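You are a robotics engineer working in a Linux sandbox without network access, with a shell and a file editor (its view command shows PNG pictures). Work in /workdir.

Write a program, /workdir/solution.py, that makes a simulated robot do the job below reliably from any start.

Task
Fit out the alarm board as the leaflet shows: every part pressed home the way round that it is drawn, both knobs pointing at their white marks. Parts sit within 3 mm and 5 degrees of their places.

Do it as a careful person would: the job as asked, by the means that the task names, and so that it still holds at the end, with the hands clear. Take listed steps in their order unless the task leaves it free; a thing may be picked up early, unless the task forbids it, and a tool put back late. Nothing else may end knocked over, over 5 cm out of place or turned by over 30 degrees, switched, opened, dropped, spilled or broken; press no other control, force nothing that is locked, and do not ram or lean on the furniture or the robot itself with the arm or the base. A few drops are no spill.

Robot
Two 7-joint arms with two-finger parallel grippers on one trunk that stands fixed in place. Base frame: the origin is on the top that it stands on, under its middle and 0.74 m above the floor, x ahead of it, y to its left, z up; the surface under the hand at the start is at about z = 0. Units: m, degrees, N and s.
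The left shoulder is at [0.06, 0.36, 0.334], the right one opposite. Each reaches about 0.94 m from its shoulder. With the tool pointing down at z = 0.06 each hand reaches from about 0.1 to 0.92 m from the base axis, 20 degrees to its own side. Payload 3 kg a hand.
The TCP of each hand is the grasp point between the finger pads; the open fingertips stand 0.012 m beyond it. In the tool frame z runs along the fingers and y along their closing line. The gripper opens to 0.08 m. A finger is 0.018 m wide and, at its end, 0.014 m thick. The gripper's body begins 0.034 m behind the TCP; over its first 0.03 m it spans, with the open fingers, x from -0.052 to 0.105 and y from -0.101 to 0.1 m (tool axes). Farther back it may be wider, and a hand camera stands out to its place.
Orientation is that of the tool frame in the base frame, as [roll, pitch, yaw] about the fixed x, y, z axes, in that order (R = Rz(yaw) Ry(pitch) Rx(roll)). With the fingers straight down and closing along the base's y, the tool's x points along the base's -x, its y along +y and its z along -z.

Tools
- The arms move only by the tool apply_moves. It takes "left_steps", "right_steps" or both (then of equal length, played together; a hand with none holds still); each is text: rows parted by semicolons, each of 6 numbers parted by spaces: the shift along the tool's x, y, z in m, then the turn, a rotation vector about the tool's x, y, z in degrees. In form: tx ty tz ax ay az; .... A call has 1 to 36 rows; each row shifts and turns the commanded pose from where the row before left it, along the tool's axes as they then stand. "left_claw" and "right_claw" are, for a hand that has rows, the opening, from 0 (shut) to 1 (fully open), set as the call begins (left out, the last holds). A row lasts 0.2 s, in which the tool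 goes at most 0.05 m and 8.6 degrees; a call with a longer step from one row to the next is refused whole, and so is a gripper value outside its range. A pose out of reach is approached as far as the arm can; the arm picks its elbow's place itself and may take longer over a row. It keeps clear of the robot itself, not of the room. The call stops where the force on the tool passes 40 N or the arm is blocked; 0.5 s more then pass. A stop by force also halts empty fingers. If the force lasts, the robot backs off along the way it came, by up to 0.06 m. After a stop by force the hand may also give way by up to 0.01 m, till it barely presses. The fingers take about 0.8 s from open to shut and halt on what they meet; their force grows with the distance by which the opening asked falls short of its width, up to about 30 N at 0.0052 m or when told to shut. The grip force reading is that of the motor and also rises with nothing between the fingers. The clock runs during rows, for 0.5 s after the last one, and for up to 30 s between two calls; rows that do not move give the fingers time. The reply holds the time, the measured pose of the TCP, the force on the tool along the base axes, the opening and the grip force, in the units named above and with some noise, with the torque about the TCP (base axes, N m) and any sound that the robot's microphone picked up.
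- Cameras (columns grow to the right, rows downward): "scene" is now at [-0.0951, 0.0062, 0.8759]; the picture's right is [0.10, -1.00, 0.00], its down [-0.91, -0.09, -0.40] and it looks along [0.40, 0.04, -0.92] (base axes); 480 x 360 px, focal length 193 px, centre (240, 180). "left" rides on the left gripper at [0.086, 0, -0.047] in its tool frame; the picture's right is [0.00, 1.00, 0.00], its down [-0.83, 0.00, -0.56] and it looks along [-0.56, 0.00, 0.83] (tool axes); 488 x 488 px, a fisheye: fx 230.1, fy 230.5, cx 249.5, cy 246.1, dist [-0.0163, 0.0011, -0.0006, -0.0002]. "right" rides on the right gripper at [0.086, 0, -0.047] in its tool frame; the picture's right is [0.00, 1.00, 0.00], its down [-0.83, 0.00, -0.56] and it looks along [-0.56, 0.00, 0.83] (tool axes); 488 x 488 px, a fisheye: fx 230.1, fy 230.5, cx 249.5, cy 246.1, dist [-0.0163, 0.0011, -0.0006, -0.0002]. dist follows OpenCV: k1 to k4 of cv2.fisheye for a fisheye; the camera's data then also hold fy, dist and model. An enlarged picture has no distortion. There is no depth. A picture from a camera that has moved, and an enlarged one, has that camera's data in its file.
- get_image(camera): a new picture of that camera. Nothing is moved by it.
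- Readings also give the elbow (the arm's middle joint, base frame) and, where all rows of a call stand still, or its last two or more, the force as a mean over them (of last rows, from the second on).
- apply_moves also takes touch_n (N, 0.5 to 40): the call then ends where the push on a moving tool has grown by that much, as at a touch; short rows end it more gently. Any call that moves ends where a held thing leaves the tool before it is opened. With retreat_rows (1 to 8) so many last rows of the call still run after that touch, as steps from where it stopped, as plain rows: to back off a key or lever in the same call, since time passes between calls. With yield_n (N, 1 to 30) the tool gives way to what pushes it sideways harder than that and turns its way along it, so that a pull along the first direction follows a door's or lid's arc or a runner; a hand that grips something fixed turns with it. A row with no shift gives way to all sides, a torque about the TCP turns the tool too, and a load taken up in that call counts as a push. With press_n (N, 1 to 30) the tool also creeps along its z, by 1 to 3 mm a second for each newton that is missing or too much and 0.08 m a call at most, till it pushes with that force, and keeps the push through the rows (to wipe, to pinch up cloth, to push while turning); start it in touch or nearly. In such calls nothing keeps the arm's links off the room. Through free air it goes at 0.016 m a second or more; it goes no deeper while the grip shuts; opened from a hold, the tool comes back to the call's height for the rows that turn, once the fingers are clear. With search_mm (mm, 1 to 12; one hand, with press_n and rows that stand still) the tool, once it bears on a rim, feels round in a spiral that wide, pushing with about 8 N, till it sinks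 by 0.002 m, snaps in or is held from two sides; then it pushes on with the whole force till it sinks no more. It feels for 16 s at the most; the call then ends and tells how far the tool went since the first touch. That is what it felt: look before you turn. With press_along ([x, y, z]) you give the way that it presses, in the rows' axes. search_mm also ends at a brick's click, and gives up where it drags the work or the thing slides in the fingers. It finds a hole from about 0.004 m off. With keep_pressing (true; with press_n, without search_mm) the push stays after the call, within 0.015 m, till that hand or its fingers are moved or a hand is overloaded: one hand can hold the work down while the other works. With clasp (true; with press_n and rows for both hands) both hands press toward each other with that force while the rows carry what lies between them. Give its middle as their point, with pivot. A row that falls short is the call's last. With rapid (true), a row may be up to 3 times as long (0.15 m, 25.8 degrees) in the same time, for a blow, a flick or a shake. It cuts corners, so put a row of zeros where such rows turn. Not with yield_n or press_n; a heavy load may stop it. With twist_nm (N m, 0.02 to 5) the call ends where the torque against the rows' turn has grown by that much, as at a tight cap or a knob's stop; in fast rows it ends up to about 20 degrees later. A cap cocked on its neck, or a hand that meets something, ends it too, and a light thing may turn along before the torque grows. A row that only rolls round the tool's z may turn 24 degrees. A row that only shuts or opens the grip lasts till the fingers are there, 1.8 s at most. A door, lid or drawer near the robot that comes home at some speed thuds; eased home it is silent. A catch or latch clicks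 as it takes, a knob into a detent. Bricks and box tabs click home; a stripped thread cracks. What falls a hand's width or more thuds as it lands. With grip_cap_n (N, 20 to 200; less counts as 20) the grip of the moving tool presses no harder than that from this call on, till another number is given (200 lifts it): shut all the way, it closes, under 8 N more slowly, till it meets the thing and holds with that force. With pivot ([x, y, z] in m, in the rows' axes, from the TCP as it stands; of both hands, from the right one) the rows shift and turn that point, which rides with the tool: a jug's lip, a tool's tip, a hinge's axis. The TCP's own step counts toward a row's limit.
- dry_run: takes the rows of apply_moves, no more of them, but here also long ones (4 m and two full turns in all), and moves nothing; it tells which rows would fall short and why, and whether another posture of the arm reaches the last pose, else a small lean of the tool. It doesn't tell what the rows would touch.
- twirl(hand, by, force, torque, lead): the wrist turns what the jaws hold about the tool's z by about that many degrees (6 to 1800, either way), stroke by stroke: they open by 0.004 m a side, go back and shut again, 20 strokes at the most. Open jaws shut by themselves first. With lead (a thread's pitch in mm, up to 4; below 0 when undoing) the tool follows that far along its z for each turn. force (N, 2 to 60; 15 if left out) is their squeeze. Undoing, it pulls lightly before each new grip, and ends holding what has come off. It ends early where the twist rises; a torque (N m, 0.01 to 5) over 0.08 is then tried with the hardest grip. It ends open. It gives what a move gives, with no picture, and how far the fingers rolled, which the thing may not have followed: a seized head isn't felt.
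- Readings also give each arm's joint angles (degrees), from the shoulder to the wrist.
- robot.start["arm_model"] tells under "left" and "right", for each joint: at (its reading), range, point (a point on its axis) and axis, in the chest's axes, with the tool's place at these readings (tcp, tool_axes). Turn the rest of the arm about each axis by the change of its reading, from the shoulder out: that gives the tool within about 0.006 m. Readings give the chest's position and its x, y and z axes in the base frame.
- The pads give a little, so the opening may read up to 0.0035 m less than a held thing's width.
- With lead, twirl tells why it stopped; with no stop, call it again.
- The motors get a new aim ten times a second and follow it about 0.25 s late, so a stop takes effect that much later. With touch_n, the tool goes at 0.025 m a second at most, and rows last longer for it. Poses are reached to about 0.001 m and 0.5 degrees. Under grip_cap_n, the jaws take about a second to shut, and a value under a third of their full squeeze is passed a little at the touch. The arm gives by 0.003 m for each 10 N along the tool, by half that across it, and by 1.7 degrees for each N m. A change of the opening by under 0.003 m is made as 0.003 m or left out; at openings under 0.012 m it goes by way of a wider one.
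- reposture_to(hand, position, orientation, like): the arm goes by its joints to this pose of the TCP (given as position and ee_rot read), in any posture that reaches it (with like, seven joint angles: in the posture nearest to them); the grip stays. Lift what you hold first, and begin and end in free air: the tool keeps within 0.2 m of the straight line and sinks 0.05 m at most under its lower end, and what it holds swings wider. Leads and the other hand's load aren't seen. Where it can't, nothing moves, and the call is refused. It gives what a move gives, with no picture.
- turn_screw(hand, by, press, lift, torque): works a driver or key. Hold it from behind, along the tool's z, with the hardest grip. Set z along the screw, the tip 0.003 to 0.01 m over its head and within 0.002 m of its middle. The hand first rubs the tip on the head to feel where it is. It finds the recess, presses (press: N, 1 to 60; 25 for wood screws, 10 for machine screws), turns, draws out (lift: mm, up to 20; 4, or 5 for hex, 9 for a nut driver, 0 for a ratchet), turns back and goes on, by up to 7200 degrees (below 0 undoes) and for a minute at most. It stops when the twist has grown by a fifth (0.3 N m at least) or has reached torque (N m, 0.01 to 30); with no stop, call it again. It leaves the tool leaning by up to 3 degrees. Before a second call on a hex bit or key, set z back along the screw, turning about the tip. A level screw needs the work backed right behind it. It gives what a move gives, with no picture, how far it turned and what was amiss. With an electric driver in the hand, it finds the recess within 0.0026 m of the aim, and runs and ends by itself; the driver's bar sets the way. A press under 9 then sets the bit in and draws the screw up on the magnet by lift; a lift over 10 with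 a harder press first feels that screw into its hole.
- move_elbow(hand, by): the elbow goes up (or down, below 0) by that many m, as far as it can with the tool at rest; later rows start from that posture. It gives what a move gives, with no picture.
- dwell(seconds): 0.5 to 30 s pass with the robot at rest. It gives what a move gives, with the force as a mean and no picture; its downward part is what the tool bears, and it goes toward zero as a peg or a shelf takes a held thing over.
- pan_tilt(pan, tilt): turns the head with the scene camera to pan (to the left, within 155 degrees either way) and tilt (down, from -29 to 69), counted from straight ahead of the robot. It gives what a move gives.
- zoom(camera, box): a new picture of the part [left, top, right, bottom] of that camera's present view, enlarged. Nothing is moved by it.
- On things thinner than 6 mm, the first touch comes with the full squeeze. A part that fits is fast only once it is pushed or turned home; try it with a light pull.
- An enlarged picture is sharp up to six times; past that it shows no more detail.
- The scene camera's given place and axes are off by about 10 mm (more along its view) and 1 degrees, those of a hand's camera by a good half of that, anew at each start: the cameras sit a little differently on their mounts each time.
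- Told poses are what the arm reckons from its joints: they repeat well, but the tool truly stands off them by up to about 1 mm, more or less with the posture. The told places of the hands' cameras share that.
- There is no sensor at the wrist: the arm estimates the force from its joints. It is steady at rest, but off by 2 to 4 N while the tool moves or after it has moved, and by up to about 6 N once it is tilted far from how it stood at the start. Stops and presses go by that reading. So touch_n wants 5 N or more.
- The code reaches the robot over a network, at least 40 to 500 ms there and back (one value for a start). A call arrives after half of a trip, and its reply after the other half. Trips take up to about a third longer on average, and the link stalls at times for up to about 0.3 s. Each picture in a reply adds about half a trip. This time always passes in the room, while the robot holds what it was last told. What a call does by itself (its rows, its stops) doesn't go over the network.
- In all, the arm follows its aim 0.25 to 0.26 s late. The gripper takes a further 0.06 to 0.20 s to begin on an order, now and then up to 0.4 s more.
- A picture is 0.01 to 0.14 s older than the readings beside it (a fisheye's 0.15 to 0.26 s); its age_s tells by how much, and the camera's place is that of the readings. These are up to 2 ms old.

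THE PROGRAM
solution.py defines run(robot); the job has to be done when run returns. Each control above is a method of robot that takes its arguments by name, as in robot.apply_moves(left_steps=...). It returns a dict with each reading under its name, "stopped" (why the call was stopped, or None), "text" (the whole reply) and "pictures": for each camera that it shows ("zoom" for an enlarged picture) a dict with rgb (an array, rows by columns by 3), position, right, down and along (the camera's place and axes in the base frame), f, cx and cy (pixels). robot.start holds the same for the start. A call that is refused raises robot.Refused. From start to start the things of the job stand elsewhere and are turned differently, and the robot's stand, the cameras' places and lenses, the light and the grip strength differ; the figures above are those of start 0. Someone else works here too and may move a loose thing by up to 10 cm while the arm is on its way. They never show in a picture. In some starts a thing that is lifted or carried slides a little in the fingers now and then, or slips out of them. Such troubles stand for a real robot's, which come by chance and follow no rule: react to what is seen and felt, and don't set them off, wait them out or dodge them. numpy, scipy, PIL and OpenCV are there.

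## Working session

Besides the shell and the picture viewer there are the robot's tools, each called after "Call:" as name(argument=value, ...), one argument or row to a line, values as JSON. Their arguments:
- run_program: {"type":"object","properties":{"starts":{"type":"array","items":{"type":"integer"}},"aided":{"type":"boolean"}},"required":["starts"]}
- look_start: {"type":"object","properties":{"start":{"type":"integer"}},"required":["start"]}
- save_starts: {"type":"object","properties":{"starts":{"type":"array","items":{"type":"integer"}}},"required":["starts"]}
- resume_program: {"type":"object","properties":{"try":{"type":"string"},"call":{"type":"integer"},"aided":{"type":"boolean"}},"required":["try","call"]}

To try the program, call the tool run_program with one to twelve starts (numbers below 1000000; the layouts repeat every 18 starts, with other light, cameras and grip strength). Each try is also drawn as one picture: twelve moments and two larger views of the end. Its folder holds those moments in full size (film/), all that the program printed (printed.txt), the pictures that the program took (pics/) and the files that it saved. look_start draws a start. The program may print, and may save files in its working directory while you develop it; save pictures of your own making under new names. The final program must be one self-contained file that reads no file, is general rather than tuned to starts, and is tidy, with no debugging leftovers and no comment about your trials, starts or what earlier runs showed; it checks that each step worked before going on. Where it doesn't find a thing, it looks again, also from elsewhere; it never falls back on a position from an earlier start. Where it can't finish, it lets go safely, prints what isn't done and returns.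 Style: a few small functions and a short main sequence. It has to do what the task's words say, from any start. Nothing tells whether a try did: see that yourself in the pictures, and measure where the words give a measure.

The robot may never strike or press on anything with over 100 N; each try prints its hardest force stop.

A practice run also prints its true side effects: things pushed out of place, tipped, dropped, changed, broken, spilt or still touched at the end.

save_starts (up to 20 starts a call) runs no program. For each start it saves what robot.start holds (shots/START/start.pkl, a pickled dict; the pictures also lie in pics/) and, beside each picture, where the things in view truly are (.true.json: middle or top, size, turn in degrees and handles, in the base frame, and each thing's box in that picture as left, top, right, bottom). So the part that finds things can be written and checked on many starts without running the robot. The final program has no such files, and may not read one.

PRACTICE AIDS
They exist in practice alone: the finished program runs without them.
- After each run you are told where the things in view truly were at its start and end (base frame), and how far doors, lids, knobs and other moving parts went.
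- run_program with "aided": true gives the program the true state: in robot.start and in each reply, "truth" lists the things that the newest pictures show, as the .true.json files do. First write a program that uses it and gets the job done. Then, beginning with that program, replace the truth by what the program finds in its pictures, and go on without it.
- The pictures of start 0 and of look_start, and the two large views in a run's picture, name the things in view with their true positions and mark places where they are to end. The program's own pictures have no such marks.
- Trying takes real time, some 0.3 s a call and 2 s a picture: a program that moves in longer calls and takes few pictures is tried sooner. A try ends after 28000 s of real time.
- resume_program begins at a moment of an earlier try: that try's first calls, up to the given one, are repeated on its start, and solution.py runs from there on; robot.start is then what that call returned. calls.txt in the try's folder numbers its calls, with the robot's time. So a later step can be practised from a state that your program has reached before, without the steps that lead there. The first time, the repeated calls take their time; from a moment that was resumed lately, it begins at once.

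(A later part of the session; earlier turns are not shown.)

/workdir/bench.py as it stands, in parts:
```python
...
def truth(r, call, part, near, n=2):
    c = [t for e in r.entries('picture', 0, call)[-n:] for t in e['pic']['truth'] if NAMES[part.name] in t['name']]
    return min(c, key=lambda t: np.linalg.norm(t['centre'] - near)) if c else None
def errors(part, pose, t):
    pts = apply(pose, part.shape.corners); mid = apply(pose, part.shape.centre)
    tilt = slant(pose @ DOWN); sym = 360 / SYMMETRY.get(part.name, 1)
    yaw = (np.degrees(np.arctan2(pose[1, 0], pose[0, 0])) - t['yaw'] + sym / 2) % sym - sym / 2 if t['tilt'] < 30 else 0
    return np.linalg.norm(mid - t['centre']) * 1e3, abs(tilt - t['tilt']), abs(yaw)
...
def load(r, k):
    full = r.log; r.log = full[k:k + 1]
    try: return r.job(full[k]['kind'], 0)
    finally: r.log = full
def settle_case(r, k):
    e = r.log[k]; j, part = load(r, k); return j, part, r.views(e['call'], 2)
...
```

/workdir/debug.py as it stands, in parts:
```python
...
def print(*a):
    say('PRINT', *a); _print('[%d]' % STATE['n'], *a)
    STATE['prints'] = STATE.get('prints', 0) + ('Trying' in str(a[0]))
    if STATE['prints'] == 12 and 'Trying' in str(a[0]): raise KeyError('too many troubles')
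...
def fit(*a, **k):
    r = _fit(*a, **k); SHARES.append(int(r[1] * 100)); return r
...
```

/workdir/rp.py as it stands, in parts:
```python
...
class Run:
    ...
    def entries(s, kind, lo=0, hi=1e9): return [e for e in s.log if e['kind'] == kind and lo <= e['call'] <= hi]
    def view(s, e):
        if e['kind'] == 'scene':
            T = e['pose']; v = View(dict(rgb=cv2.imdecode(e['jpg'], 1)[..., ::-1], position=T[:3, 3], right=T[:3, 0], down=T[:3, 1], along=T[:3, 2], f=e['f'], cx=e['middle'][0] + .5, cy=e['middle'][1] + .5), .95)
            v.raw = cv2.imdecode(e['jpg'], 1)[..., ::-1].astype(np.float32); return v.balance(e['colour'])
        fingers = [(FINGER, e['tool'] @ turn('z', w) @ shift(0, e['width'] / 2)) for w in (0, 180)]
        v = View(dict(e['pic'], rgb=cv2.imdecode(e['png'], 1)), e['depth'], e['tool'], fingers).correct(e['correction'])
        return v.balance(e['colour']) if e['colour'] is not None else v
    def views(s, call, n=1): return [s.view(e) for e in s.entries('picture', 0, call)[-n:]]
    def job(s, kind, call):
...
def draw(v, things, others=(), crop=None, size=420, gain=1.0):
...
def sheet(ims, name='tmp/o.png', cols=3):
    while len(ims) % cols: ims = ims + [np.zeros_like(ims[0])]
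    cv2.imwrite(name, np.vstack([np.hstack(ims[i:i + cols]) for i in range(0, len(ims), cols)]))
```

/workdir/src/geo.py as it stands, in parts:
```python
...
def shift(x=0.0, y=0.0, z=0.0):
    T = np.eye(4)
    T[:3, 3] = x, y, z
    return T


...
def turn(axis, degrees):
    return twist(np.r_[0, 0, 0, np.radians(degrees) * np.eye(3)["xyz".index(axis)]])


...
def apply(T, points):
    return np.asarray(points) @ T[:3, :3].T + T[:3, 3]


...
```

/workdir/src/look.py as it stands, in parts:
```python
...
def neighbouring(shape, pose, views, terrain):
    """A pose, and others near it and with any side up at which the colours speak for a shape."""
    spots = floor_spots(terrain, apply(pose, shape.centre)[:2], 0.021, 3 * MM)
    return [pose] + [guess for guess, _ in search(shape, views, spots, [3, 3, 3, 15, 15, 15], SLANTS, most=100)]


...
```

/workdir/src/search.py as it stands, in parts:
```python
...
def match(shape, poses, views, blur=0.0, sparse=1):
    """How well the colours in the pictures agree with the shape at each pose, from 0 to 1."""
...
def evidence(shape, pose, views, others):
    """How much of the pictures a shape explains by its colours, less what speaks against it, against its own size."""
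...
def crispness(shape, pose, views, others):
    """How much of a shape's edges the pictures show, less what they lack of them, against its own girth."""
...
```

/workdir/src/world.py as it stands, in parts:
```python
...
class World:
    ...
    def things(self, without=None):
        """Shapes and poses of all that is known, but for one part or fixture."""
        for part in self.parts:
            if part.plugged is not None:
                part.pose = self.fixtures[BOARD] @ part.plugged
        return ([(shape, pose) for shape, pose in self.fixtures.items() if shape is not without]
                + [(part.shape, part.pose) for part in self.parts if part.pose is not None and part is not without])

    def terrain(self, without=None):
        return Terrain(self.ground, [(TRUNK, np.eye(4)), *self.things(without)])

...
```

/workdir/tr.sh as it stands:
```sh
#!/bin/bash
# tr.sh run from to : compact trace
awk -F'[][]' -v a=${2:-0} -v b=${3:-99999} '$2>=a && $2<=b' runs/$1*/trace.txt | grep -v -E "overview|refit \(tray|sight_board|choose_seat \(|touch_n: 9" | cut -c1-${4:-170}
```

```bash
cd /workdir && ./tr.sh 029_start215 1660 2160 200 | grep -v "refit\|overview" | cut -c1-200 | head -100
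```

```text
[1661] take_hold ([98], width 15.5) 1s
[1664] check_hold (True, [98, 98, 98, 98], [ 0.1 -0.4 0.3][ 0.1 0.1 -0.1], w 15.5) 0s
[1668] check_hold (True, [97, 96, 97, 96], [0.2 0.1 0.1][ 0.1 0. -0. ], w 15.5) 0s
[1673] check_hold (True, [94, 93, 94, 94], [-0. -0. -0.1][ 0. -0.2 0. ], w 15.5) 0s
[1677]  apply_moves {touch_n: 6} z 40.4 F [1.8, -0.4, 1.0] stopped in row 10 (left hand): the force on the tool changed by as much as was asked; the commanded pose now lies on the rows lin
[1678]  apply_moves {press_n: 25} z 34.7 F [0.4, 6.8, 26.7] snap 
[1679]  pressed True yellow key tool-home [0.2 0.1 1.4][-0. -0.2 0.1] F [ 3.3  1. -11.5] w 15.5
[1683] is_home (yellow key, np.True_, [96], [ 0.1, -0.2, 0.3, -0. ])) 0s
[1683] ===== green key
[1693] settle (green key, np.True_, [55, 54, 48, 60, 62, 62, 62, 62, 59, 59, 59, 60], ([260.7, -67.2, 27. ]), up, [-0.18, 0.27, 0.95], yaw 109.4)) 3s
[1693] comb (green key, True) 6s
[1702] settle (green key, np.True_, [37, 36, 27, 60, 52, 52, 52, 52, 44, 45, 43, 44], ([260.1, -79.9, 43.2]), up, [-0.43, 0.12, 0.9], yaw 15.6)) 3s
[1702] choose_grasp (left, q, [ 47., 20., 12., 128., 23., 50., 55.]), tip, [0. , 0. , 4.5]), in-part 0, world 26, w 16.0) 2s
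[1709] take_hold TROUBLE it is not where it was
[1709] PRINT Trying again: it is not where it was
[1723] find_parts ([], greNone) 2s
[1723] ===== green key
[1735] settle (green key, np.True_, [27, 57, 56, 62, 53, 53, 52, 54, 57, 57, 56, 57], ([ 248.1, -207.6,  20.9]), up, [0.03, 0.0, 1.0], yaw -165.1)) 3s
[1735] comb (green key, True) 6s
[1745] settle (green key, np.True_, [39, 49, 42, 48, 62, 62, 61, 62, 59, 59, 59, 58], ([ 247.9, -204.7,  23.1]), up, [0.02, 0.15, 0.99], yaw -81.6)) 3s
[1745] choose_grasp None 0s
[1745] choose_pinch None 2s
[1745] choose_drag None 0s
[1745] PRINT Trying again: no hand gets at the green key
[1760] find_parts ([], greNone) 2s
[1760] ===== green key
[1771] settle (green key, np.True_, [82, 30, 44, 71, 52, 52, 52, 53, 57, 57, 56, 57], ([ 230.8, -233. ,  44.8]), up, [0.17, -0.6, 0.78], yaw 15.1)) 3s
[1771] comb (green key, True) 7s
[1779] settle (green key, np.False_, [20, 36, 34, 33, 32, 32, 33, 32, 25, 25, 26, 25], ([ 230.8, -233. ,  44.8]), up, [0.17, -0.6, 0.78], yaw 15.1)) 3s
[1787] settle (green key, np.False_, [34, 34, 29, 39, 28, 28, 28, 26, 30, 30, 30, 30], ([ 230.8, -233. ,  44.8]), up, [0.17, -0.6, 0.78], yaw 15.1)) 4s
[1787] PRINT Trying again: the green key is not where it was
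[1803] find_parts ([], greNone) 2s
[1803] ===== green key
[1814] settle (green key, np.True_, [58, 54, 52, 42, 57, 57, 57, 58, 64, 64, 64, 64], ([ 304.5, -192.1,  25.3]), up, [-0.06, -0.02, 1.0], yaw 97.7)) 3s
[1814] comb (green key, True) 7s
[1824] settle (green key, np.True_, [57, 75, 45, 74, 56, 56, 56, 56, 56, 55, 56, 56], ([ 309.1, -193.9,  25.7]), up, [-0.03, -0.22, 0.97], yaw 98.2)) 3s
[1824] choose_grasp None 0s
[1824] choose_pinch (left, q, [ 52., 40.,  8., 96., 11., 67., -20.]), tip, [12. , 0.8, 7. ]), y, [0.2, -0.82, -0.53], world 27, w 20.0) 2s
[1829] take_hold TROUBLE it is not where it was
[1829] PRINT Trying again: it is not where it was
[1843] find_parts ([], greNone) 2s
[1843] ===== green key
[1855] settle (green key, np.True_, [55, 45, 59, 56, 51, 51, 51, 51, 55, 55, 55, 55], ([ 248.5, -208.1,  20.3]), up, [0.01, -0.12, 0.99], yaw 13.8)) 3s
[1855] comb (green key, True) 6s
[1865] settle (green key, np.True_, [49, 45, 55, 42, 57, 56, 57, 56, 55, 55, 54, 54], ([ 247.2, -204.6,  22. ]), up, [0.06, -0.06, 1.0], yaw 6.8)) 3s
[1865] choose_grasp None 0s
[1865] choose_pinch None 2s
[1865] choose_drag None 0s
[1865] PRINT Trying again: no hand gets at the green key
[1880] find_parts ([], greNone) 2s
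[1880] ===== green key
[1891] settle (green key, np.True_, [57, 43, 45, 50, 62, 62, 62, 62, 64, 64, 63, 64], ([263.3, -79. , 27.6]), up, [-0.04, 0.24, 0.97], yaw 98.8)) 3s
[1891] comb (green key, True) 7s
[1905] settle (green key, np.True_, [47, 52, 50, 51, 50, 49, 49, 49, 52, 52, 53, 54], ([266.1, -98.8, 23.3]), up, [0.18, 0.02, 0.98], yaw -83.5)) 3s
[1905] choose_grasp None 0s
[1905] choose_drag (left, [ 54., 19., 10., 132., 13., 35., 53.]), [ 260.6, -104.3,  44. ]), slant 12, [-21.2, -21.2,  0. ])) 1s
[1916]  apply_moves {touch_n: 5} z 42.2 F [1.0, 0.7, 1.9] stopped in row 13 (left hand): the force on the tool changed by as much as was asked; the commanded pose now lies on the rows lin
[1917]  apply_moves {press_n: 6} z 40.9 F [2.7, 2.2, 4.9] 
[1918] ===== green key
[1927] settle (green key, np.True_, [40, 35, 39, 52, 46, 45, 46, 45, 51, 49, 51, 49], ([ 270. , -113. ,  24.1]), up, [-1.0, 0.07, 0.07], yaw -127.1)) 3s
[1927] choose_grasp (left, q, [ 70., 20.,  3., 134., -71., 40., -36.]), tip, [-6.5, 0. , 7.3]), in-part 48, world 38, w 16.0) 0s
[1936] take_hold TROUBLE the fingers missed it
[1936] PRINT Trying again: the fingers missed it
[1951] find_parts ([], greNone) 2s
[1951] ===== green key
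[1963] settle (green key, np.True_, [57, 45, 55, 53, 55, 54, 55, 54, 57, 57, 57, 57], ([ 248.7, -208.6,  20.4]), up, [-0.02, 0.21, 0.98], yaw -165.8)) 3s
[1963] comb (green key, True) 7s
[1973] settle (green key, np.True_, [47, 36, 57, 47, 72, 73, 73, 72, 71, 71, 71, 71], ([ 255.3, -203.9,  19.6]), up, [-0.13, 0.03, 0.99], yaw 97.6)) 3s
[1973] choose_grasp None 0s
[1973] choose_pinch (left, q, [ 61., 30., 10., 116., -9., 35., -3.]), tip, [-4.5, -0.1, 9.5]), y, [0.04, -1.0, 0.03], world 0, w 17.0) 2s
[1982] take_hold TROUBLE the fingers missed it
[1982] PRINT Trying again: the fingers missed it
[1998] find_parts ([], greNone) 2s
[1998] ===== green key
[2010] settle (green key, np.True_, [54, 46, 54, 46, 62, 61, 61, 62, 55, 55, 55, 55], ([ 253.8, -206.2,  21.9]), up, [-0.02, -0.77, 0.63], yaw 103.8)) 3s
[2010] comb (green key, True) 7s
[2020] settle (green key, np.True_, [42, 44, 40, 35, 72, 70, 71, 71, 72, 72, 72, 73], ([ 255.4, -204. ,  20. ]), up, [0.25, 0.14, 0.96], yaw -174.2)) 3s
[2020] choose_grasp None 0s
[2020] choose_drag None 0s
[2020] choose_pinch (left, q, [ 59.,  31.,  12., 116., -11.,  34., -182.]), tip, [-0.5, 3.9, 5. ]), y, [0.97, 0.04, -0.26], world 0, w 18.0) 2s
[2027] take_hold TROUBLE it is not where it was
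[2027] PRINT Trying again: it is not where it was
[2042] find_parts ([], greNone) 2s
[2042] ===== green key
[2054] settle (green key, np.True_, [57, 63, 57, 65, 54, 54, 56, 55, 62, 60, 59, 60], ([261.6, -82.1, 23.4]), up, [0.28, -0.15, 0.95], yaw -172.0)) 3s
[2054] comb (green key, True) 7s
[2063] settle (green key, np.False_, [63, 43, 48, 49, 39, 39, 39, 39, 37, 35, 37, 36], ([261.6, -82.1, 23.4]), up, [0.28, -0.15, 0.95], yaw -172.0)) 3s
[2066] settle (green key, np.True_, [63, 49, 41, 45, 58, 58, 56, 58, 61, 61, 61, 57], ([ 270.1, -126.1,  27.7]), up, [-0.05, -0.04, 1.0], yaw -173.2)) 5s
[2066] choose_grasp (left, q, [ 59., 21.,  8., 130., -12., 31., -96.]), tip, [5. , 0. , 4.5]), in-part 0, world 4, w 16.0) 1s
[2070] take_hold TROUBLE it is not where it was
[2070] PRINT Trying again: it is not where it was
[2084] find_parts ([], greNone) 2s
[2084] ===== green key
[2096] settle (green key, np.True_, [55, 53, 49, 47, 49, 50, 50, 50, 51, 51, 51, 51], ([ 248.7, -208.1,  20.4]), up, [0.13, 0.0, 0.99], yaw -75.9)) 3s
[2096] comb (green key, True) 7s
[2106] settle (green key, np.True_, [44, 49, 32, 53, 54, 54, 54, 55, 59, 59, 58, 58], ([ 247.8, -204.6,  22.9]), up, [0.0, 0.14, 0.99], yaw -82.8)) 3s
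[2106] choose_grasp None 0s
[2106] choose_pinch None 2s
[2106] choose_drag None 0s
[2106] PRINT Trying again: no hand gets at the green key
```

```bash
cd /workdir && cat rp.py; ./tr.sh 029_start212 1090 1490 210 | grep -v "refit\|sirNone" | head -40
```

```text
"""replay helpers on a run's log.pkl"""
import pickle, glob, sys, numpy as np, cv2
sys.path.insert(0, 'src')
from job import *
np.set_printoptions(precision=2, suppress=True, linewidth=200)
def fmt(T): return '%s%s' % (T[:3, 3] * 1e3, np.degrees(rotvec(T)))
class Run:
    def __init__(s, name):
        s.dir = sorted(glob.glob('runs/%s*' % name))[0]; d = pickle.load(open(s.dir + '/log.pkl', 'rb')); s.__dict__.update(d)
        s.ground = cv2.imdecode(d['ground'], -1).astype(np.float32) / 1000
    def entries(s, kind, lo=0, hi=1e9): return [e for e in s.log if e['kind'] == kind and lo <= e['call'] <= hi]
    def view(s, e):
        if e['kind'] == 'scene':
            T = e['pose']; v = View(dict(rgb=cv2.imdecode(e['jpg'], 1)[..., ::-1], position=T[:3, 3], right=T[:3, 0], down=T[:3, 1], along=T[:3, 2], f=e['f'], cx=e['middle'][0] + .5, cy=e['middle'][1] + .5), .95)
            v.raw = cv2.imdecode(e['jpg'], 1)[..., ::-1].astype(np.float32); return v.balance(e['colour'])
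        fingers = [(FINGER, e['tool'] @ turn('z', w) @ shift(0, e['width'] / 2)) for w in (0, 180)]
        v = View(dict(e['pic'], rgb=cv2.imdecode(e['png'], 1)), e['depth'], e['tool'], fingers).correct(e['correction'])
        return v.balance(e['colour']) if e['colour'] is not None else v
    def views(s, call, n=1): return [s.view(e) for e in s.entries('picture', 0, call)[-n:]]
    def job(s, kind, call):
        e = s.entries(kind, call)[0]; st = e['state']
        class R: start = s.start; Refused = Exception
        j = Job.__new__(Job); j.robot = R; j.world = World(); j.arms = [Arm(R, x) for x in ('left', 'right')]; j.setbacks = []
        j.active = None if st['active'] is None else j.arms[st['active']]; j.world.ground = s.ground
        for sh, T in zip((LEAFLET, BOARD, *TRAYS), st['fixtures']): j.world.fixtures[sh] = T
        for p, (T, pl) in zip(j.world.parts, st['parts']): p.pose = T; p.plugged = pl if isinstance(pl, np.ndarray) else None
        for a, row in zip(j.arms, st['arms']):
            a.correction, a.table_colour, a.joints, a.pose, a.width, k, a.held = row; a.part = None if k is None else j.world.parts[k]
        return j, (None if e['part'] is None else j.world.parts[e['part']])
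def draw(v, things, others=(), crop=None, size=420, gain=1.0):
    im = (v.raw * gain).clip(0, 255).astype(np.uint8)[..., ::-1].copy()
    if crop is not None:
        c = v.pixels(crop[0]); r = crop[1] * v.scale; k = size / (2 * r)
    else: c = v.size / 2; k = size / v.size.max()
    M = np.array([[k, 0, size / 2 - k * c[0]], [0, k, size / 2 - k * c[1]]]); im = cv2.warpAffine(im, M, (size, size), flags=cv2.INTER_CUBIC)
    for sh, T in things:
        _, px, _, col, _ = outline(sh, T, v, others)
        for p, cc in zip(px @ M[:, :2].T + M[:, 2], col): cv2.circle(im, tuple(int(x * 16) for x in p), 14, (255, 0, 255) if cc[0] != cc[1] else (255, 255, 0), -1, cv2.LINE_AA, 4)
    return im
def sheet(ims, name='tmp/o.png', cols=3):
    while len(ims) % cols: ims = ims + [np.zeros_like(ims[0])]
    cv2.imwrite(name, np.vstack([np.hstack(ims[i:i + cols]) for i in range(0, len(ims), cols)]))
[1109] ===== siren
[1120] settle (siren, np.False_, [70, 49, 61, 73, 55, 55, 54, 55, 39, 38, 39, 38], False) 3s
[1120] comb (siren, False) 7s
[1203] find_parts ([], sir[ 402 -536  11]) 1s
[1211] settle (siren, np.False_, [4, 3, 5, 11, 11, 11, 11, 11, 16, 16, 16, 16], ([ 401.7, -536.3,  11.5]), up, [0.35, -0.09, 0.93], yaw -159.2)) 2s
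[1217] settle (siren, np.False_, [11, 14, 12, 14, 17, 17, 17, 17, 15, 15, 15, 15], ([ 401.7, -536.3,  11.5]), up, [0.35, -0.09, 0.93], yaw -159.2)) 3s
[1217] PRINT Trying again: the siren is not where it was
[1239] find_parts ([], sir[350 371 25] dis[405 89 13] smo[ 427 -355  14] mot[ 404 -300  19] ter[ 356 -354  17] kno[252 157 12] kno[250 246 13] red[ 202 -364  7] yel[ 238 -378  12] gre[ 285 -273  11]) 12s
[1239] ===== siren
[1250] settle (siren, np.False_, [64, 65, 65, 61, 65, 65, 65, 65, 54, 53, 52, 53], ([350.4, 370.9, 25. ]), up, [0.08, -0.01, 1.0], yaw -142.0)) 2s
[1254] settle (siren, np.False_, [53, 58, 67, 55, 68, 68, 68, 68, 60, 59, 59, 59], ([350.4, 370.9, 25. ]), up, [0.08, -0.01, 1.0], yaw -142.0)) 3s
[1254] PRINT Trying again: the siren is not where it was
[1278] ===== siren
[1289] settle (siren, np.False_, [54, 71, 64, 71, 57, 58, 57, 58, 43, 44, 44, 43], False) 3s
[1289] comb (siren, False) 7s
[1416] find_parts ([], sir[ 376 -623  26]) 1s
[1427] settle (siren, np.False_, [32, 28, 22, 29, 28, 28, 28, 28, 23, 23, 23, 23], ([ 376.4, -623.2,  25.8]), up, [0.02, -0.31, 0.95], yaw -136.4)) 2s
[1435] settle (siren, np.False_, [22, 20, 18, 21, 20, 20, 20, 20, 16, 16, 16, 16], ([ 376.4, -623.2,  25.8]), up, [0.02, -0.31, 0.95], yaw -136.4)) 3s
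[1435] PRINT Trying again: the siren is not where it was
[1457] ===== display
[1468] settle (display, np.True_, [85, 88, 88, 85, 88, 85, 9, 9, 53, 53, 10, 11], ([403.5, 88.5, 14. ]), up, [0.01, 0.01, 1.0], yaw 68.5)) 6s
[1468] choose_grasp (left, q, [ 35., 12.,  3., 148., -4., 20., 20.]), tip, [-0., -0., 10.]), in-part 0, world 1, w 70.8) 1s
[1477] take_hold ([83], width 70.1) 1s
[1478]  apply_moves {} z 82.2 F [-3.6, 0.3, 1.5] stopped in row 5 (left hand): the held thing left the tool; the commanded pose is now the measured one
[1478]  arrive off [ 1.1 -0.6 0.1][-0. -0.3 0.2] [ 37. 12.  1. 149. -4. 20. 20.]
[1478] PRINT Trying again: the left hand did not get through
[1478] choose_rest ([ 41., 25.,  3., 128., -2., 27., 28.]), [450., -20., 22.]), slant 0, up 0) 1s
[1481] check_hold TROUBLE a part slipped out
[1481] PRINT Trying again: a part slipped out
[1481] Traceback (most recent call last):
[1481] truth [(blue rel, [33, -2, 27], 0.0), (round si, [138, 421, 16], 124.0), (yellow k, [-60, -318, 11], -84.0), (green ke, [-2, -218, 11], -96.0), (red key , [-94, -300, 6], 9.0)]
```

```bash
cd /workdir && python3 - <<'E'
from rp import *
R=Run('029_start212')
ims=[]
for c in (662,666,674,710,748,769,818,1002,1006):
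    e=R.entries('picture',0,c)[-1]; v=R.view(e)
    t=[x for x in e['pic']['truth'] if 'siren' in x['name']]
    print(c,e['call'],[(np.array(x['centre'])*1e3,x.get('tilt'),x.get('yaw')) for x in t])
    ims.append(draw(v,[],crop=(np.array(t[0]['centre']) if t else e['point'],0.04),size=400,gain=1.3))
sheet(ims)
E
```

```text
662 661 [(array([260.,  33.,  12.]), 90, -65.0)]
666 666 [(array([260.,  33.,  12.]), 90, -65.0)]
674 670 [(array([260.,  33.,  12.]), 90, -65.0)]
710 710 [(array([260.,  33.,  11.]), 90, -66.0)]
748 748 [(array([ 348., -180.,   12.]), 90, 5.0)]
769 769 [(array([339., -53.,  83.]), 89, -170.0)]
818 818 [(array([337., -49.,  32.]), 79, -175.0)]
1002 1002 [(array([357., 375.,  16.]), 88, 130.0)]
1006 1006 [(array([357., 375.,  16.]), 88, 130.0)]
```

View /workdir/tmp/o.png

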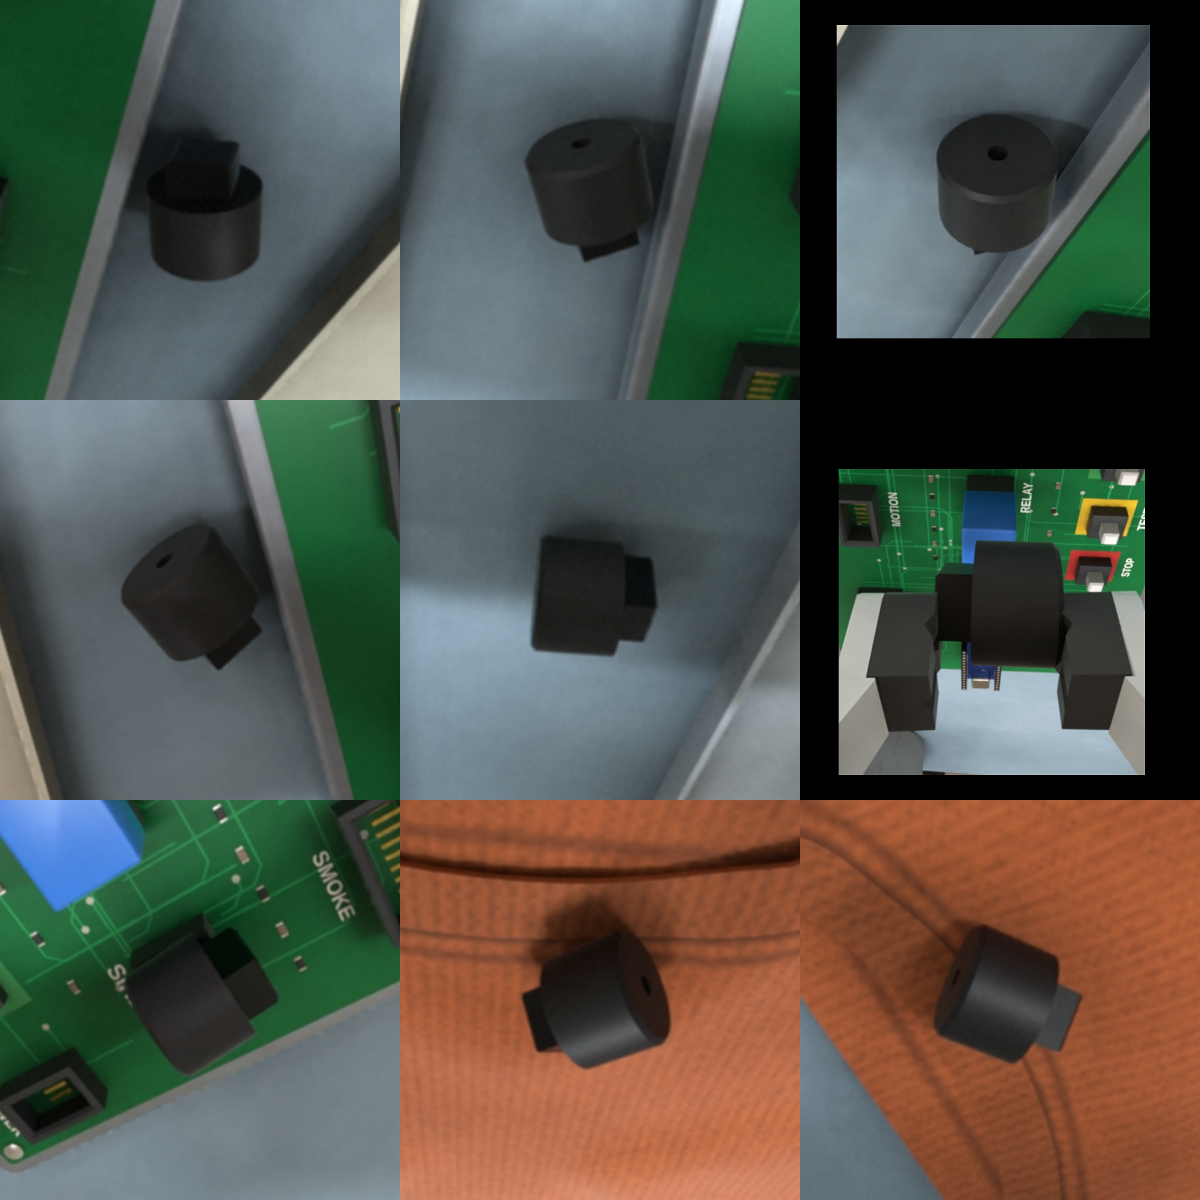

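```bash
cd /workdir && cat src/shape.py | sed -n 40,100p; cat > t38.py <<'E'
from rp import *
import look as L
R=Run('029_start212')
for call in (666,710,748,818,1002):
    j,p=R.job('settle',call); w=j.world; V=R.views(call,2)
    t=[x for e in R.entries('picture',0,call)[-2:] for x in e['pic']['truth'] if 'siren' in x['name']][0]
    others=w.things(without=p); ter=w.terrain(without=p); sh=p.shape
    def rate(g):
        pose,share=fit(sh,g,V,[3,3,3,10,10,10],others,(2.5,1.5,.8,.4,.3))
        return 'match %.2f->%.2f up %s->%s err %.1f share %.2f ev %.2f crisp %.2f'%(match(sh,g[None],V)[0],match(sh,pose[None],V)[0],g[:3,2],pose[:3,2],np.linalg.norm(apply(pose,sh.centre)-t['centre'])*1e3,share,evidence(sh,pose,V,others),crispness(sh,pose,V,others))
    print('==',call,t['centre'],t['tilt'],t['yaw'])
    for g in neighbouring(sh,p.pose,V,ter): print('  N',rate(g))
    best=[]
    for yaw in range(0,360,30):
        for roll in (0,30,60):
            T=turn('z',yaw)@turn('y',90)@turn('z',roll); T=shift(*(t['centre']-apply(T,sh.centre)))@T
            best.append((match(sh,T[None],V)[0],T))
    for m,T in sorted(best,key=lambda r:-r[0])[:3]: print('  T',rate(T))
E
python3 - < t38.py
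```

```text
    def __init__(self, solids, step=0.8 * MM, rounded=0):
        self.solids, self.patterns = solids, {}
        self.colours = np.array([COLOURS.index(colour) for colour, _ in solids])
        self.corners = np.concatenate([points for _, points in solids])
        self.centre = (self.corners.min(0) + self.corners.max(0)) / 2
        self.radius = np.linalg.norm(self.corners - self.centre, axis=1).max()
        self.planes, self.bounds, edges = [], [], []
        for number, (_, points) in enumerate(solids):
            faces = ConvexHull(points)
            self.planes.append(np.unique(faces.equations.round(7), axis=0))
            self.bounds.append((points.mean(0), np.linalg.norm(points - points.mean(0), axis=1).max()))
            for i, k in itertools.product(range(faces.nsimplex), range(3)):
                normals = faces.equations[[i, faces.neighbors[i, k]], :3]
                if number >= rounded and i < faces.neighbors[i, k] and normals[0] @ normals[1] < 0.9999:
                    a, b = points[np.delete(faces.simplices[i], k)]
                    count = max(1, int(np.linalg.norm(b - a) / step))
                    edges += [[a + (b - a) * (j + 0.5) / count, (b - a) / count, *normals] for j in range(count)]
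        self.edges = np.array(edges)

    def cast(self, origin, rays):
        """How far along each ray the shape is met, and the colour there (-1 for a miss)."""
        depth, colour = np.full(len(rays), np.inf), np.full(len(rays), -1)
        directions = unit(rays)
        for planes, (middle, radius), own in zip(self.planes, self.bounds, self.colours):
            offset = middle - origin
            near = np.flatnonzero(offset @ offset - (directions @ offset) ** 2 < radius ** 2)
            if len(near):
                slope = planes[:, :3] @ rays[near].T + 1e-12
                reach = -(planes[:, :3] @ origin + planes[:, 3])[:, None] / slope
                enter = np.where(slope < 0, reach, 0).max(0)
                hit = (enter < np.where(slope > 0, reach, np.inf).min(0)) & (enter < depth[near])
                depth[near[hit]], colour[near[hit]] = enter[hit], own
        return depth, colour

    def pattern(self, direction):
        """Points, colours and weights that tell the shape from a direction: for each colour, in it and around it."""
        if direction not in self.patterns:
            toward, step = unit(np.array(direction, float)), max(0.6 * MM, self.radius / 60)
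            span = np.arange(-self.radius - 8 * step, self.radius + 8 * step, step)
            sideways = unit(np.cross(toward, [0.37, 0.84, 0.4]))
            rays = (span[:, None, None] * sideways + span[:, None] * np.cross(toward, sideways) - toward).reshape(-1, 3)
            depth, seen = self.cast(self.centre + toward, rays)
            points = self.centre + toward + rays * np.where(seen < 0, 1, depth)[:, None]
            chosen, total = [(points[:6], [0] * 6, [0] * 6)], 1e-6
            for colour in np.unique(seen[seen >= 0]):
                inside = seen == colour
                away = ndimage.distance_transform_edt(~inside.reshape(len(span), -1)).ravel()
                beside = ~inside & (seen >= 0) & (away < 5.5)
                outside = (seen < 0) & (away < 9) & (COLOURS[colour] != "pale")
                around = [mask for mask in (beside, outside) if mask.sum() > 0.1 * inside.sum()]
                if inside.sum() > 5 and around:
                    weight = inside.sum() ** 0.6 * (0.5 if COLOURS[colour] == "pale" else 1)
                    total += weight
                    for sign, mask in ((1, inside), *((-1 / len(around), mask) for mask in around)):
                        count = int(96 * abs(sign))
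                        index = np.flatnonzero(mask)[(np.arange(count) * 0.618034 % 1 * mask.sum()).astype(int)]
                        chosen.append((points[index], np.full(count, colour), np.full(count, sign * weight / count)))
            points, colours, weights = map(np.concatenate, zip(*chosen))
            self.patterns[direction] = points.astype(np.float32), colours, weights / total
        return self.patterns[direction]
== 666 [0.26, 0.033, 0.012] 90 -65.0
  N match 0.56->0.62 up [ 0.34  0.93 -0.15]->[ 0.41  0.91 -0.12] err 3.1 share 0.40 ev 1.08 crisp -0.22
  N match 0.74->0.68 up [-0.66 -0.75 -0.01]->[-0.77 -0.64 -0.02] err 5.7 share 0.52 ev 1.13 crisp -0.12
  N match 0.73->0.62 up [-0.54 -0.84  0.08]->[-0.66 -0.75  0.09] err 5.0 share 0.52 ev 1.09 crisp -0.16
  N match 0.71->0.69 up [-0.2  -0.8   0.57]->[-0.23 -0.75  0.62] err 5.2 share 0.46 ev 1.10 crisp -0.13
  N match 0.71->0.64 up [-0.28  0.88  0.39]->[-0.37  0.83  0.42] err 5.2 share 0.52 ev 1.10 crisp 0.02
  T match 0.64->0.64 up [0.5  0.87 0.  ]->[0.83 0.56 0.01] err 1.5 share 0.65 ev 1.16 crisp 0.21
  T match 0.62->0.63 up [0.87 0.5  0.  ]->[0.9  0.43 0.  ] err 1.8 share 0.94 ev 1.17 crisp 0.76
  T match 0.61->0.65 up [0. 1. 0.]->[-0.02  0.99  0.14] err 4.1 share 0.47 ev 1.07 crisp -0.24
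== 710 [0.26, 0.033, 0.011] 90 -66.0
  N match 0.49->0.56 up [ 0.83 -0.55 -0.08]->[ 0.78 -0.61 -0.12] err 2.1 share 0.47 ev 1.03 crisp -0.25
  N match 0.68->0.59 up [-0.04 -0.59  0.8 ]->[-0.05 -0.41  0.91] err 2.4 share 0.54 ev 1.08 crisp -0.10
  N match 0.67->0.63 up [ 0.03 -0.61  0.79]->[-0.07 -0.48  0.87] err 2.5 share 0.53 ev 1.09 crisp -0.14
  N match 0.63->0.53 up [-0.49 -0.55  0.67]->[-0.75 -0.51  0.43] err 2.3 share 0.59 ev 1.02 crisp -0.02
  N match 0.63->0.59 up [-0.61  0.67  0.42]->[-0.67  0.6   0.43] err 3.0 share 0.45 ev 1.05 crisp -0.13
  T match 0.58->0.58 up [0.87 0.5  0.  ]->[ 0.92  0.39 -0.01] err 1.1 share 0.88 ev 1.10 crisp 0.55
  T match 0.58->0.60 up [0.87 0.5  0.  ]->[ 0.92  0.39 -0.  ] err 1.0 share 0.88 ev 1.11 crisp 0.56
  T match 0.56->0.59 up [ 0.87 -0.5   0.  ]->[ 0.82 -0.56 -0.09] err 1.3 share 0.48 ev 1.04 crisp -0.20
== 748 [0.348, -0.18, 0.012] 90 5.0
  N match 0.46->0.68 up [-0.02 -0.04  1.  ]->[-0.2  -0.01  0.98] err 5.3 share 0.54 ev 1.10 crisp -0.13
  N match 0.76->0.70 up [0.99 0.13 0.03]->[0.97 0.09 0.22] err 3.3 share 0.55 ev 1.12 crisp -0.11
  N match 0.75->0.71 up [ 0.97 -0.2   0.1 ]->[ 0.97 -0.08  0.24] err 3.8 share 0.50 ev 1.10 crisp -0.08
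  N match 0.74->0.70 up [-0.87 -0.48  0.11]->[-0.88 -0.37  0.3 ] err 5.9 share 0.45 ev 1.09 crisp -0.22
  N match 0.72->0.62 up [ 0.77 -0.08  0.64]->[0.78 0.04 0.63] err 2.5 share 0.58 ev 1.07 crisp -0.06
  T match 0.71->0.73 up [0. 1. 0.]->[-0.1   1.    0.01] err 1.5 share 0.89 ev 1.13 crisp 0.50
  T match 0.68->0.75 up [0. 1. 0.]->[-0.1   1.    0.01] err 1.5 share 0.89 ev 1.13 crisp 0.51
  T match 0.67->0.70 up [0. 1. 0.]->[-0.09  1.    0.02] err 1.5 share 0.84 ev 1.14 crisp 0.48
== 818 [0.337, -0.049, 0.032] 79 -175.0
  N match 0.61->0.69 up [ 0. -0.  1.]->[-0.15  0.13  0.98] err 5.0 share 0.53 ev 1.12 crisp -0.20
  N match 0.82->0.73 up [-0.58  0.27  0.77]->[-0.6   0.28  0.75] err 1.1 share 0.48 ev 1.12 crisp -0.10
  N match 0.80->0.76 up [-0.24  0.34  0.91]->[-0.32  0.37  0.87] err 4.0 share 0.46 ev 1.12 crisp -0.25
  N match 0.79->0.73 up [-0.12  0.3   0.95]->[-0.17  0.19  0.97] err 4.9 share 0.45 ev 1.14 crisp -0.24
  N match 0.76->0.73 up [ 0.13 -0.07  0.99]->[0.05 0.05 1.  ] err 5.6 share 0.41 ev 1.13 crisp -0.33
  T match 0.70->0.74 up [-0.87  0.5   0.  ]->[-0.84  0.51 -0.17] err 3.2 share 0.42 ev 1.11 crisp -0.30
  T match 0.68->0.74 up [-1.  0.  0.]->[-0.99 -0.1  -0.09] err 3.1 share 0.43 ev 1.11 crisp -0.41
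  T match 0.67->0.74 up [-0.87  0.5   0.  ]->[-0.88  0.47 -0.08] err 3.6 share 0.45 ev 1.13 crisp -0.31
== 1002 [0.357, 0.375, 0.016] 88 130.0
  N match 0.51->0.71 up [-0.14 -0.15 -0.98]->[-0.24 -0.32 -0.92] err 2.7 share 0.47 ev 0.99 crisp -0.17
  N match 0.86->0.78 up [-0.08 -0.17  0.98]->[-0.13 -0.13  0.98] err 2.5 share 0.60 ev 1.07 crisp 0.04
  N match 0.85->0.81 up [-0.02 -0.09  1.  ]->[-0.2  -0.1   0.98] err 2.5 share 0.60 ev 1.07 crisp 0.06
  N match 0.85->0.77 up [-0.05 -0.16  0.99]->[-0.14 -0.13  0.98] err 2.6 share 0.60 ev 1.07 crisp 0.04
  N match 0.84->0.77 up [-0.21 -0.19  0.96]->[-0.24 -0.1   0.97] err 2.6 share 0.60 ev 1.07 crisp 0.03
  T match 0.78->0.79 up [0.5  0.87 0.  ]->[ 0.51  0.86 -0.08] err 2.3 share 0.44 ev 1.06 crisp -0.21
  T match 0.75->0.84 up [-0.87 -0.5   0.  ]->[-0.76 -0.65  0.03] err 2.1 share 0.80 ev 1.12 crisp 0.48
  T match 0.74->0.86 up [-0.5  -0.87  0.  ]->[-0.77 -0.64  0.02] err 2.2 share 0.82 ev 1.13 crisp 0.55
```

```bash
cd /workdir && cat > stat3.py <<'E'
"""crispness of settled poses against their true errors"""
from bench import *
names=sys.argv[2:]; out=[]
for name in names:
    r=Run(name)
    for k,e in enumerate(r.log):
        if e['kind']!='settle': continue
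        nxt=next((x for x in r.log[k+1:] if 'state' in x),None)
        if nxt is None: continue
        pose=nxt['state']['parts'][e['part']][0]; old=e['state']['parts'][e['part']][0]
        if pose is None or (old is not None and np.allclose(pose,old)): continue
        j,part,views=settle_case(r,k); others=j.world.things(without=part); sh=part.shape
        if nxt['state']['fixtures'][1] is not None and not np.allclose(nxt['state']['fixtures'][1],e['state']['fixtures'][1]): continue
        t=truth(r,e['call'],part,apply(pose,sh.centre)); err=errors(part,pose,t) if t else (99,99,99)
        share=fit(sh,pose,views,[.01]*6,others,(.3,))[1]
        out.append((name,k,e['call'],part.name,share,evidence(sh,pose,views,others),crispness(sh,pose,views,others),*err,t and t['tilt']))
pickle.dump(out,open('tmp/%s.pkl'%sys.argv[1],'wb'))
E
(timeout 570 python3 - s3a 029_start208 029_start209 029_start210 029_start211 029_start212 028_start200 028_start201 028_start202 026_start37 026_start38 026_start39 < stat3.py 2>&1 | tail -3) & (timeout 570 python3 - s3b 029_start213 029_start214 029_start215 028_start203 028_start204 028_start205 028_start206 028_start207 026_start40 026_start41 026_start42 < stat3.py 2>&1 | tail -3); wait; ls -la tmp/s3*
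```

```text
-rw-r--r-- 1 agent agent 48325 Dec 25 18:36 tmp/s3a.pkl
-rw-r--r-- 1 agent agent 36980 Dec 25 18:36 tmp/s3b.pkl
```

```bash
cd /workdir && python3 - <<'E'
import pickle,numpy as np
np.set_printoptions(precision=2,suppress=True,linewidth=200)
D=pickle.load(open('tmp/s3a.pkl','rb'))+pickle.load(open('tmp/s3b.pkl','rb'))
good=lambda d: d[7]<3.2 and d[8]<8 and (d[9]<8 or d[3] in('siren',))
for n in sorted({d[3] for d in D}):
    g=np.array([d[4:7] for d in D if d[3]==n and good(d)])
    print(n,len(g),'share',np.percentile(g[:,0],[0,5,50]),'ev',np.percentile(g[:,1],[0,5,50]),'crisp',np.percentile(g[:,2],[0,5,25,50]))
print('BAD')
for d in D:
    if not good(d): print(d[0][4:],d[2],d[3],np.array(d[4:10]),d[10])
print('LOW GOOD')
for d in D:
    if good(d) and (d[6]<0.25 or d[4]<.62): print(d[0][4:],d[2],d[3],np.array(d[4:10]),d[10])
E
```

```text
controller 56 share [0.66 0.69 0.78] ev [0.42 0.53 0.64] crisp [0.52 0.59 0.7  0.76]
display 32 share [0.79 0.82 0.86] ev [0.58 0.59 0.64] crisp [0.39 0.88 1.01 1.07]
green key 41 share [0.78 0.82 0.88] ev [0.39 0.75 0.92] crisp [0.2  0.36 0.41 0.51]
knob 116 share [0.76 0.83 0.91] ev [0.48 0.95 1.21] crisp [0.29 0.5  0.66 0.72]
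memory chip 70 share [0.72 0.8  0.91] ev [0.35 0.48 0.62] crisp [0.04 0.55 0.72 0.81]
motion sensor 41 share [0.67 0.71 0.81] ev [0.24 0.5  0.73] crisp [0.38 0.56 0.65 0.78]
red key 74 share [0.71 0.8  0.92] ev [0.71 0.74 0.99] crisp [0.24 0.35 0.44 0.54]
relay 72 share [0.78 0.83 0.9 ] ev [0.57 0.81 0.9 ] crisp [0.34 0.57 0.65 0.73]
siren 44 share [0.72 0.79 0.92] ev [0.44 0.96 1.2 ] crisp [0.3  0.38 0.45 0.5 ]
smoke sensor 37 share [0.74 0.79 0.84] ev [0.39 0.45 0.62] crisp [0.61 0.65 0.7  0.76]
terminal block 73 share [0.8  0.87 0.91] ev [0.69 0.76 0.89] crisp [0.57 0.74 0.9  0.97]
yellow key 58 share [0.67 0.81 0.9 ] ev [0.76 0.82 1.01] crisp [0.35 0.42 0.48 0.53]
BAD
start208 833 siren [  0.67   1.09   0.11   2.7  107.     0.  ] 180
start208 882 siren [  0.68   1.09   0.14   2.39 105.24   0.  ] 180
start208 1831 yellow key [  0.95   1.     0.28   1.1  179.62   0.55] 0
start210 1198 yellow key [ 0.95  1.11  0.74 99.   99.   99.  ] None
start211 1034 red key [ 0.98  1.07  0.8  99.   99.   99.  ] None
start212 710 siren [ 0.59  1.07 -0.01  3.36  6.89  0.  ] 90
start212 748 siren [ 0.61  1.07 -0.05  2.33 38.69  0.  ] 90
start212 818 siren [ 0.28  1.02 -0.44  6.04 79.    0.  ] 79
start212 824 siren [ 0.53  1.12 -0.22  6.42 66.71  0.  ] 79
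start200 352 memory chip [ 0.9   0.64  0.92 99.   99.   99.  ] None
start200 1195 motion sensor [ 0.84  0.59  0.82 99.   99.   99.  ] None
start200 1233 motion sensor [ 0.76  0.62  0.53 99.   99.   99.  ] None
start200 1273 terminal block [ 0.9   0.97  1.06 99.   99.   99.  ] None
start200 1897 memory chip [ 0.78  0.78  0.15  0.95 47.27  0.  ] 180
start201 1261 knob [ 0.89  0.26  0.03 27.47  5.44  0.  ] 90
start201 1320 knob [0.62 0.81 0.07 2.17 8.58 0.  ] 90
start213 988 red key [ 0.98  1.08  0.74 99.   99.   99.  ] None
start215 796 terminal block [ 0.52  0.65 -0.31 28.61 98.3  93.62] 0
start215 881 terminal block [  0.57   0.73   0.05  30.96  92.43 138.58] 0
start215 1029 terminal block [ 0.54  0.74 -0.11 43.83 84.44 32.59] 0
start215 1075 terminal block [  0.58   0.74   0.07  29.64  92.32 138.64] 0
start215 1581 yellow key [ 0.97  1.11  0.77 99.   99.   99.  ] None
start215 1702 green key [  0.52   1.09  -0.19 388.74  26.3   28.38] 0
start215 1745 green key [  0.59   0.87   0.07 265.09   8.81  35.59] 0
start215 1824 green key [  0.6    0.82  -0.06 301.77  12.97  35.8 ] 0
start215 1865 green key [  0.58   0.86   0.09 264.86   4.57  37.16] 0
start215 1905 green key [  0.55   0.76  -0.09 371.01  10.19  37.49] 0
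start215 1927 green key [  0.52   0.79  -0.01 358.76  86.1    8.9 ] 0
start215 1973 green key [  0.7    0.88   0.1  268.33   7.68  36.43] 0
start215 2020 green key [  0.73   0.84   0.1  268.31  16.51  38.25] 0
start215 2066 green key [  0.53   0.79  -0.03 346.63   3.55  37.22] 0
start215 2106 green key [  0.6    0.87   0.11 265.17   7.83  36.82] 0
start215 2146 green key [  0.51   0.92  -0.06 392.09  24.8   40.65] 0
start204 1938 yellow key [  0.58   0.27  -0.06  37.9  178.57  39.05] 0
start204 1975 yellow key [  0.94   1.43   0.32   1.66 179.8    0.28] 0
start206 924 terminal block [  0.55   0.57  -0.    28.45  89.16 179.84] 0
start206 969 terminal block [  0.53   0.49  -0.15  31.23  91.18 176.3 ] 0
start207 443 memory chip [  0.57   0.38  -0.08 112.13  71.7  159.13] 0
LOW GOOD
start208 148 memory chip [0.74 0.55 0.04 1.53 5.81 0.  ] 91
start208 1626 green key [0.83 0.87 0.2  0.14 0.77 0.48] 0
start37 335 red key [0.93 1.04 0.24 0.52 3.23 0.01] 0
```

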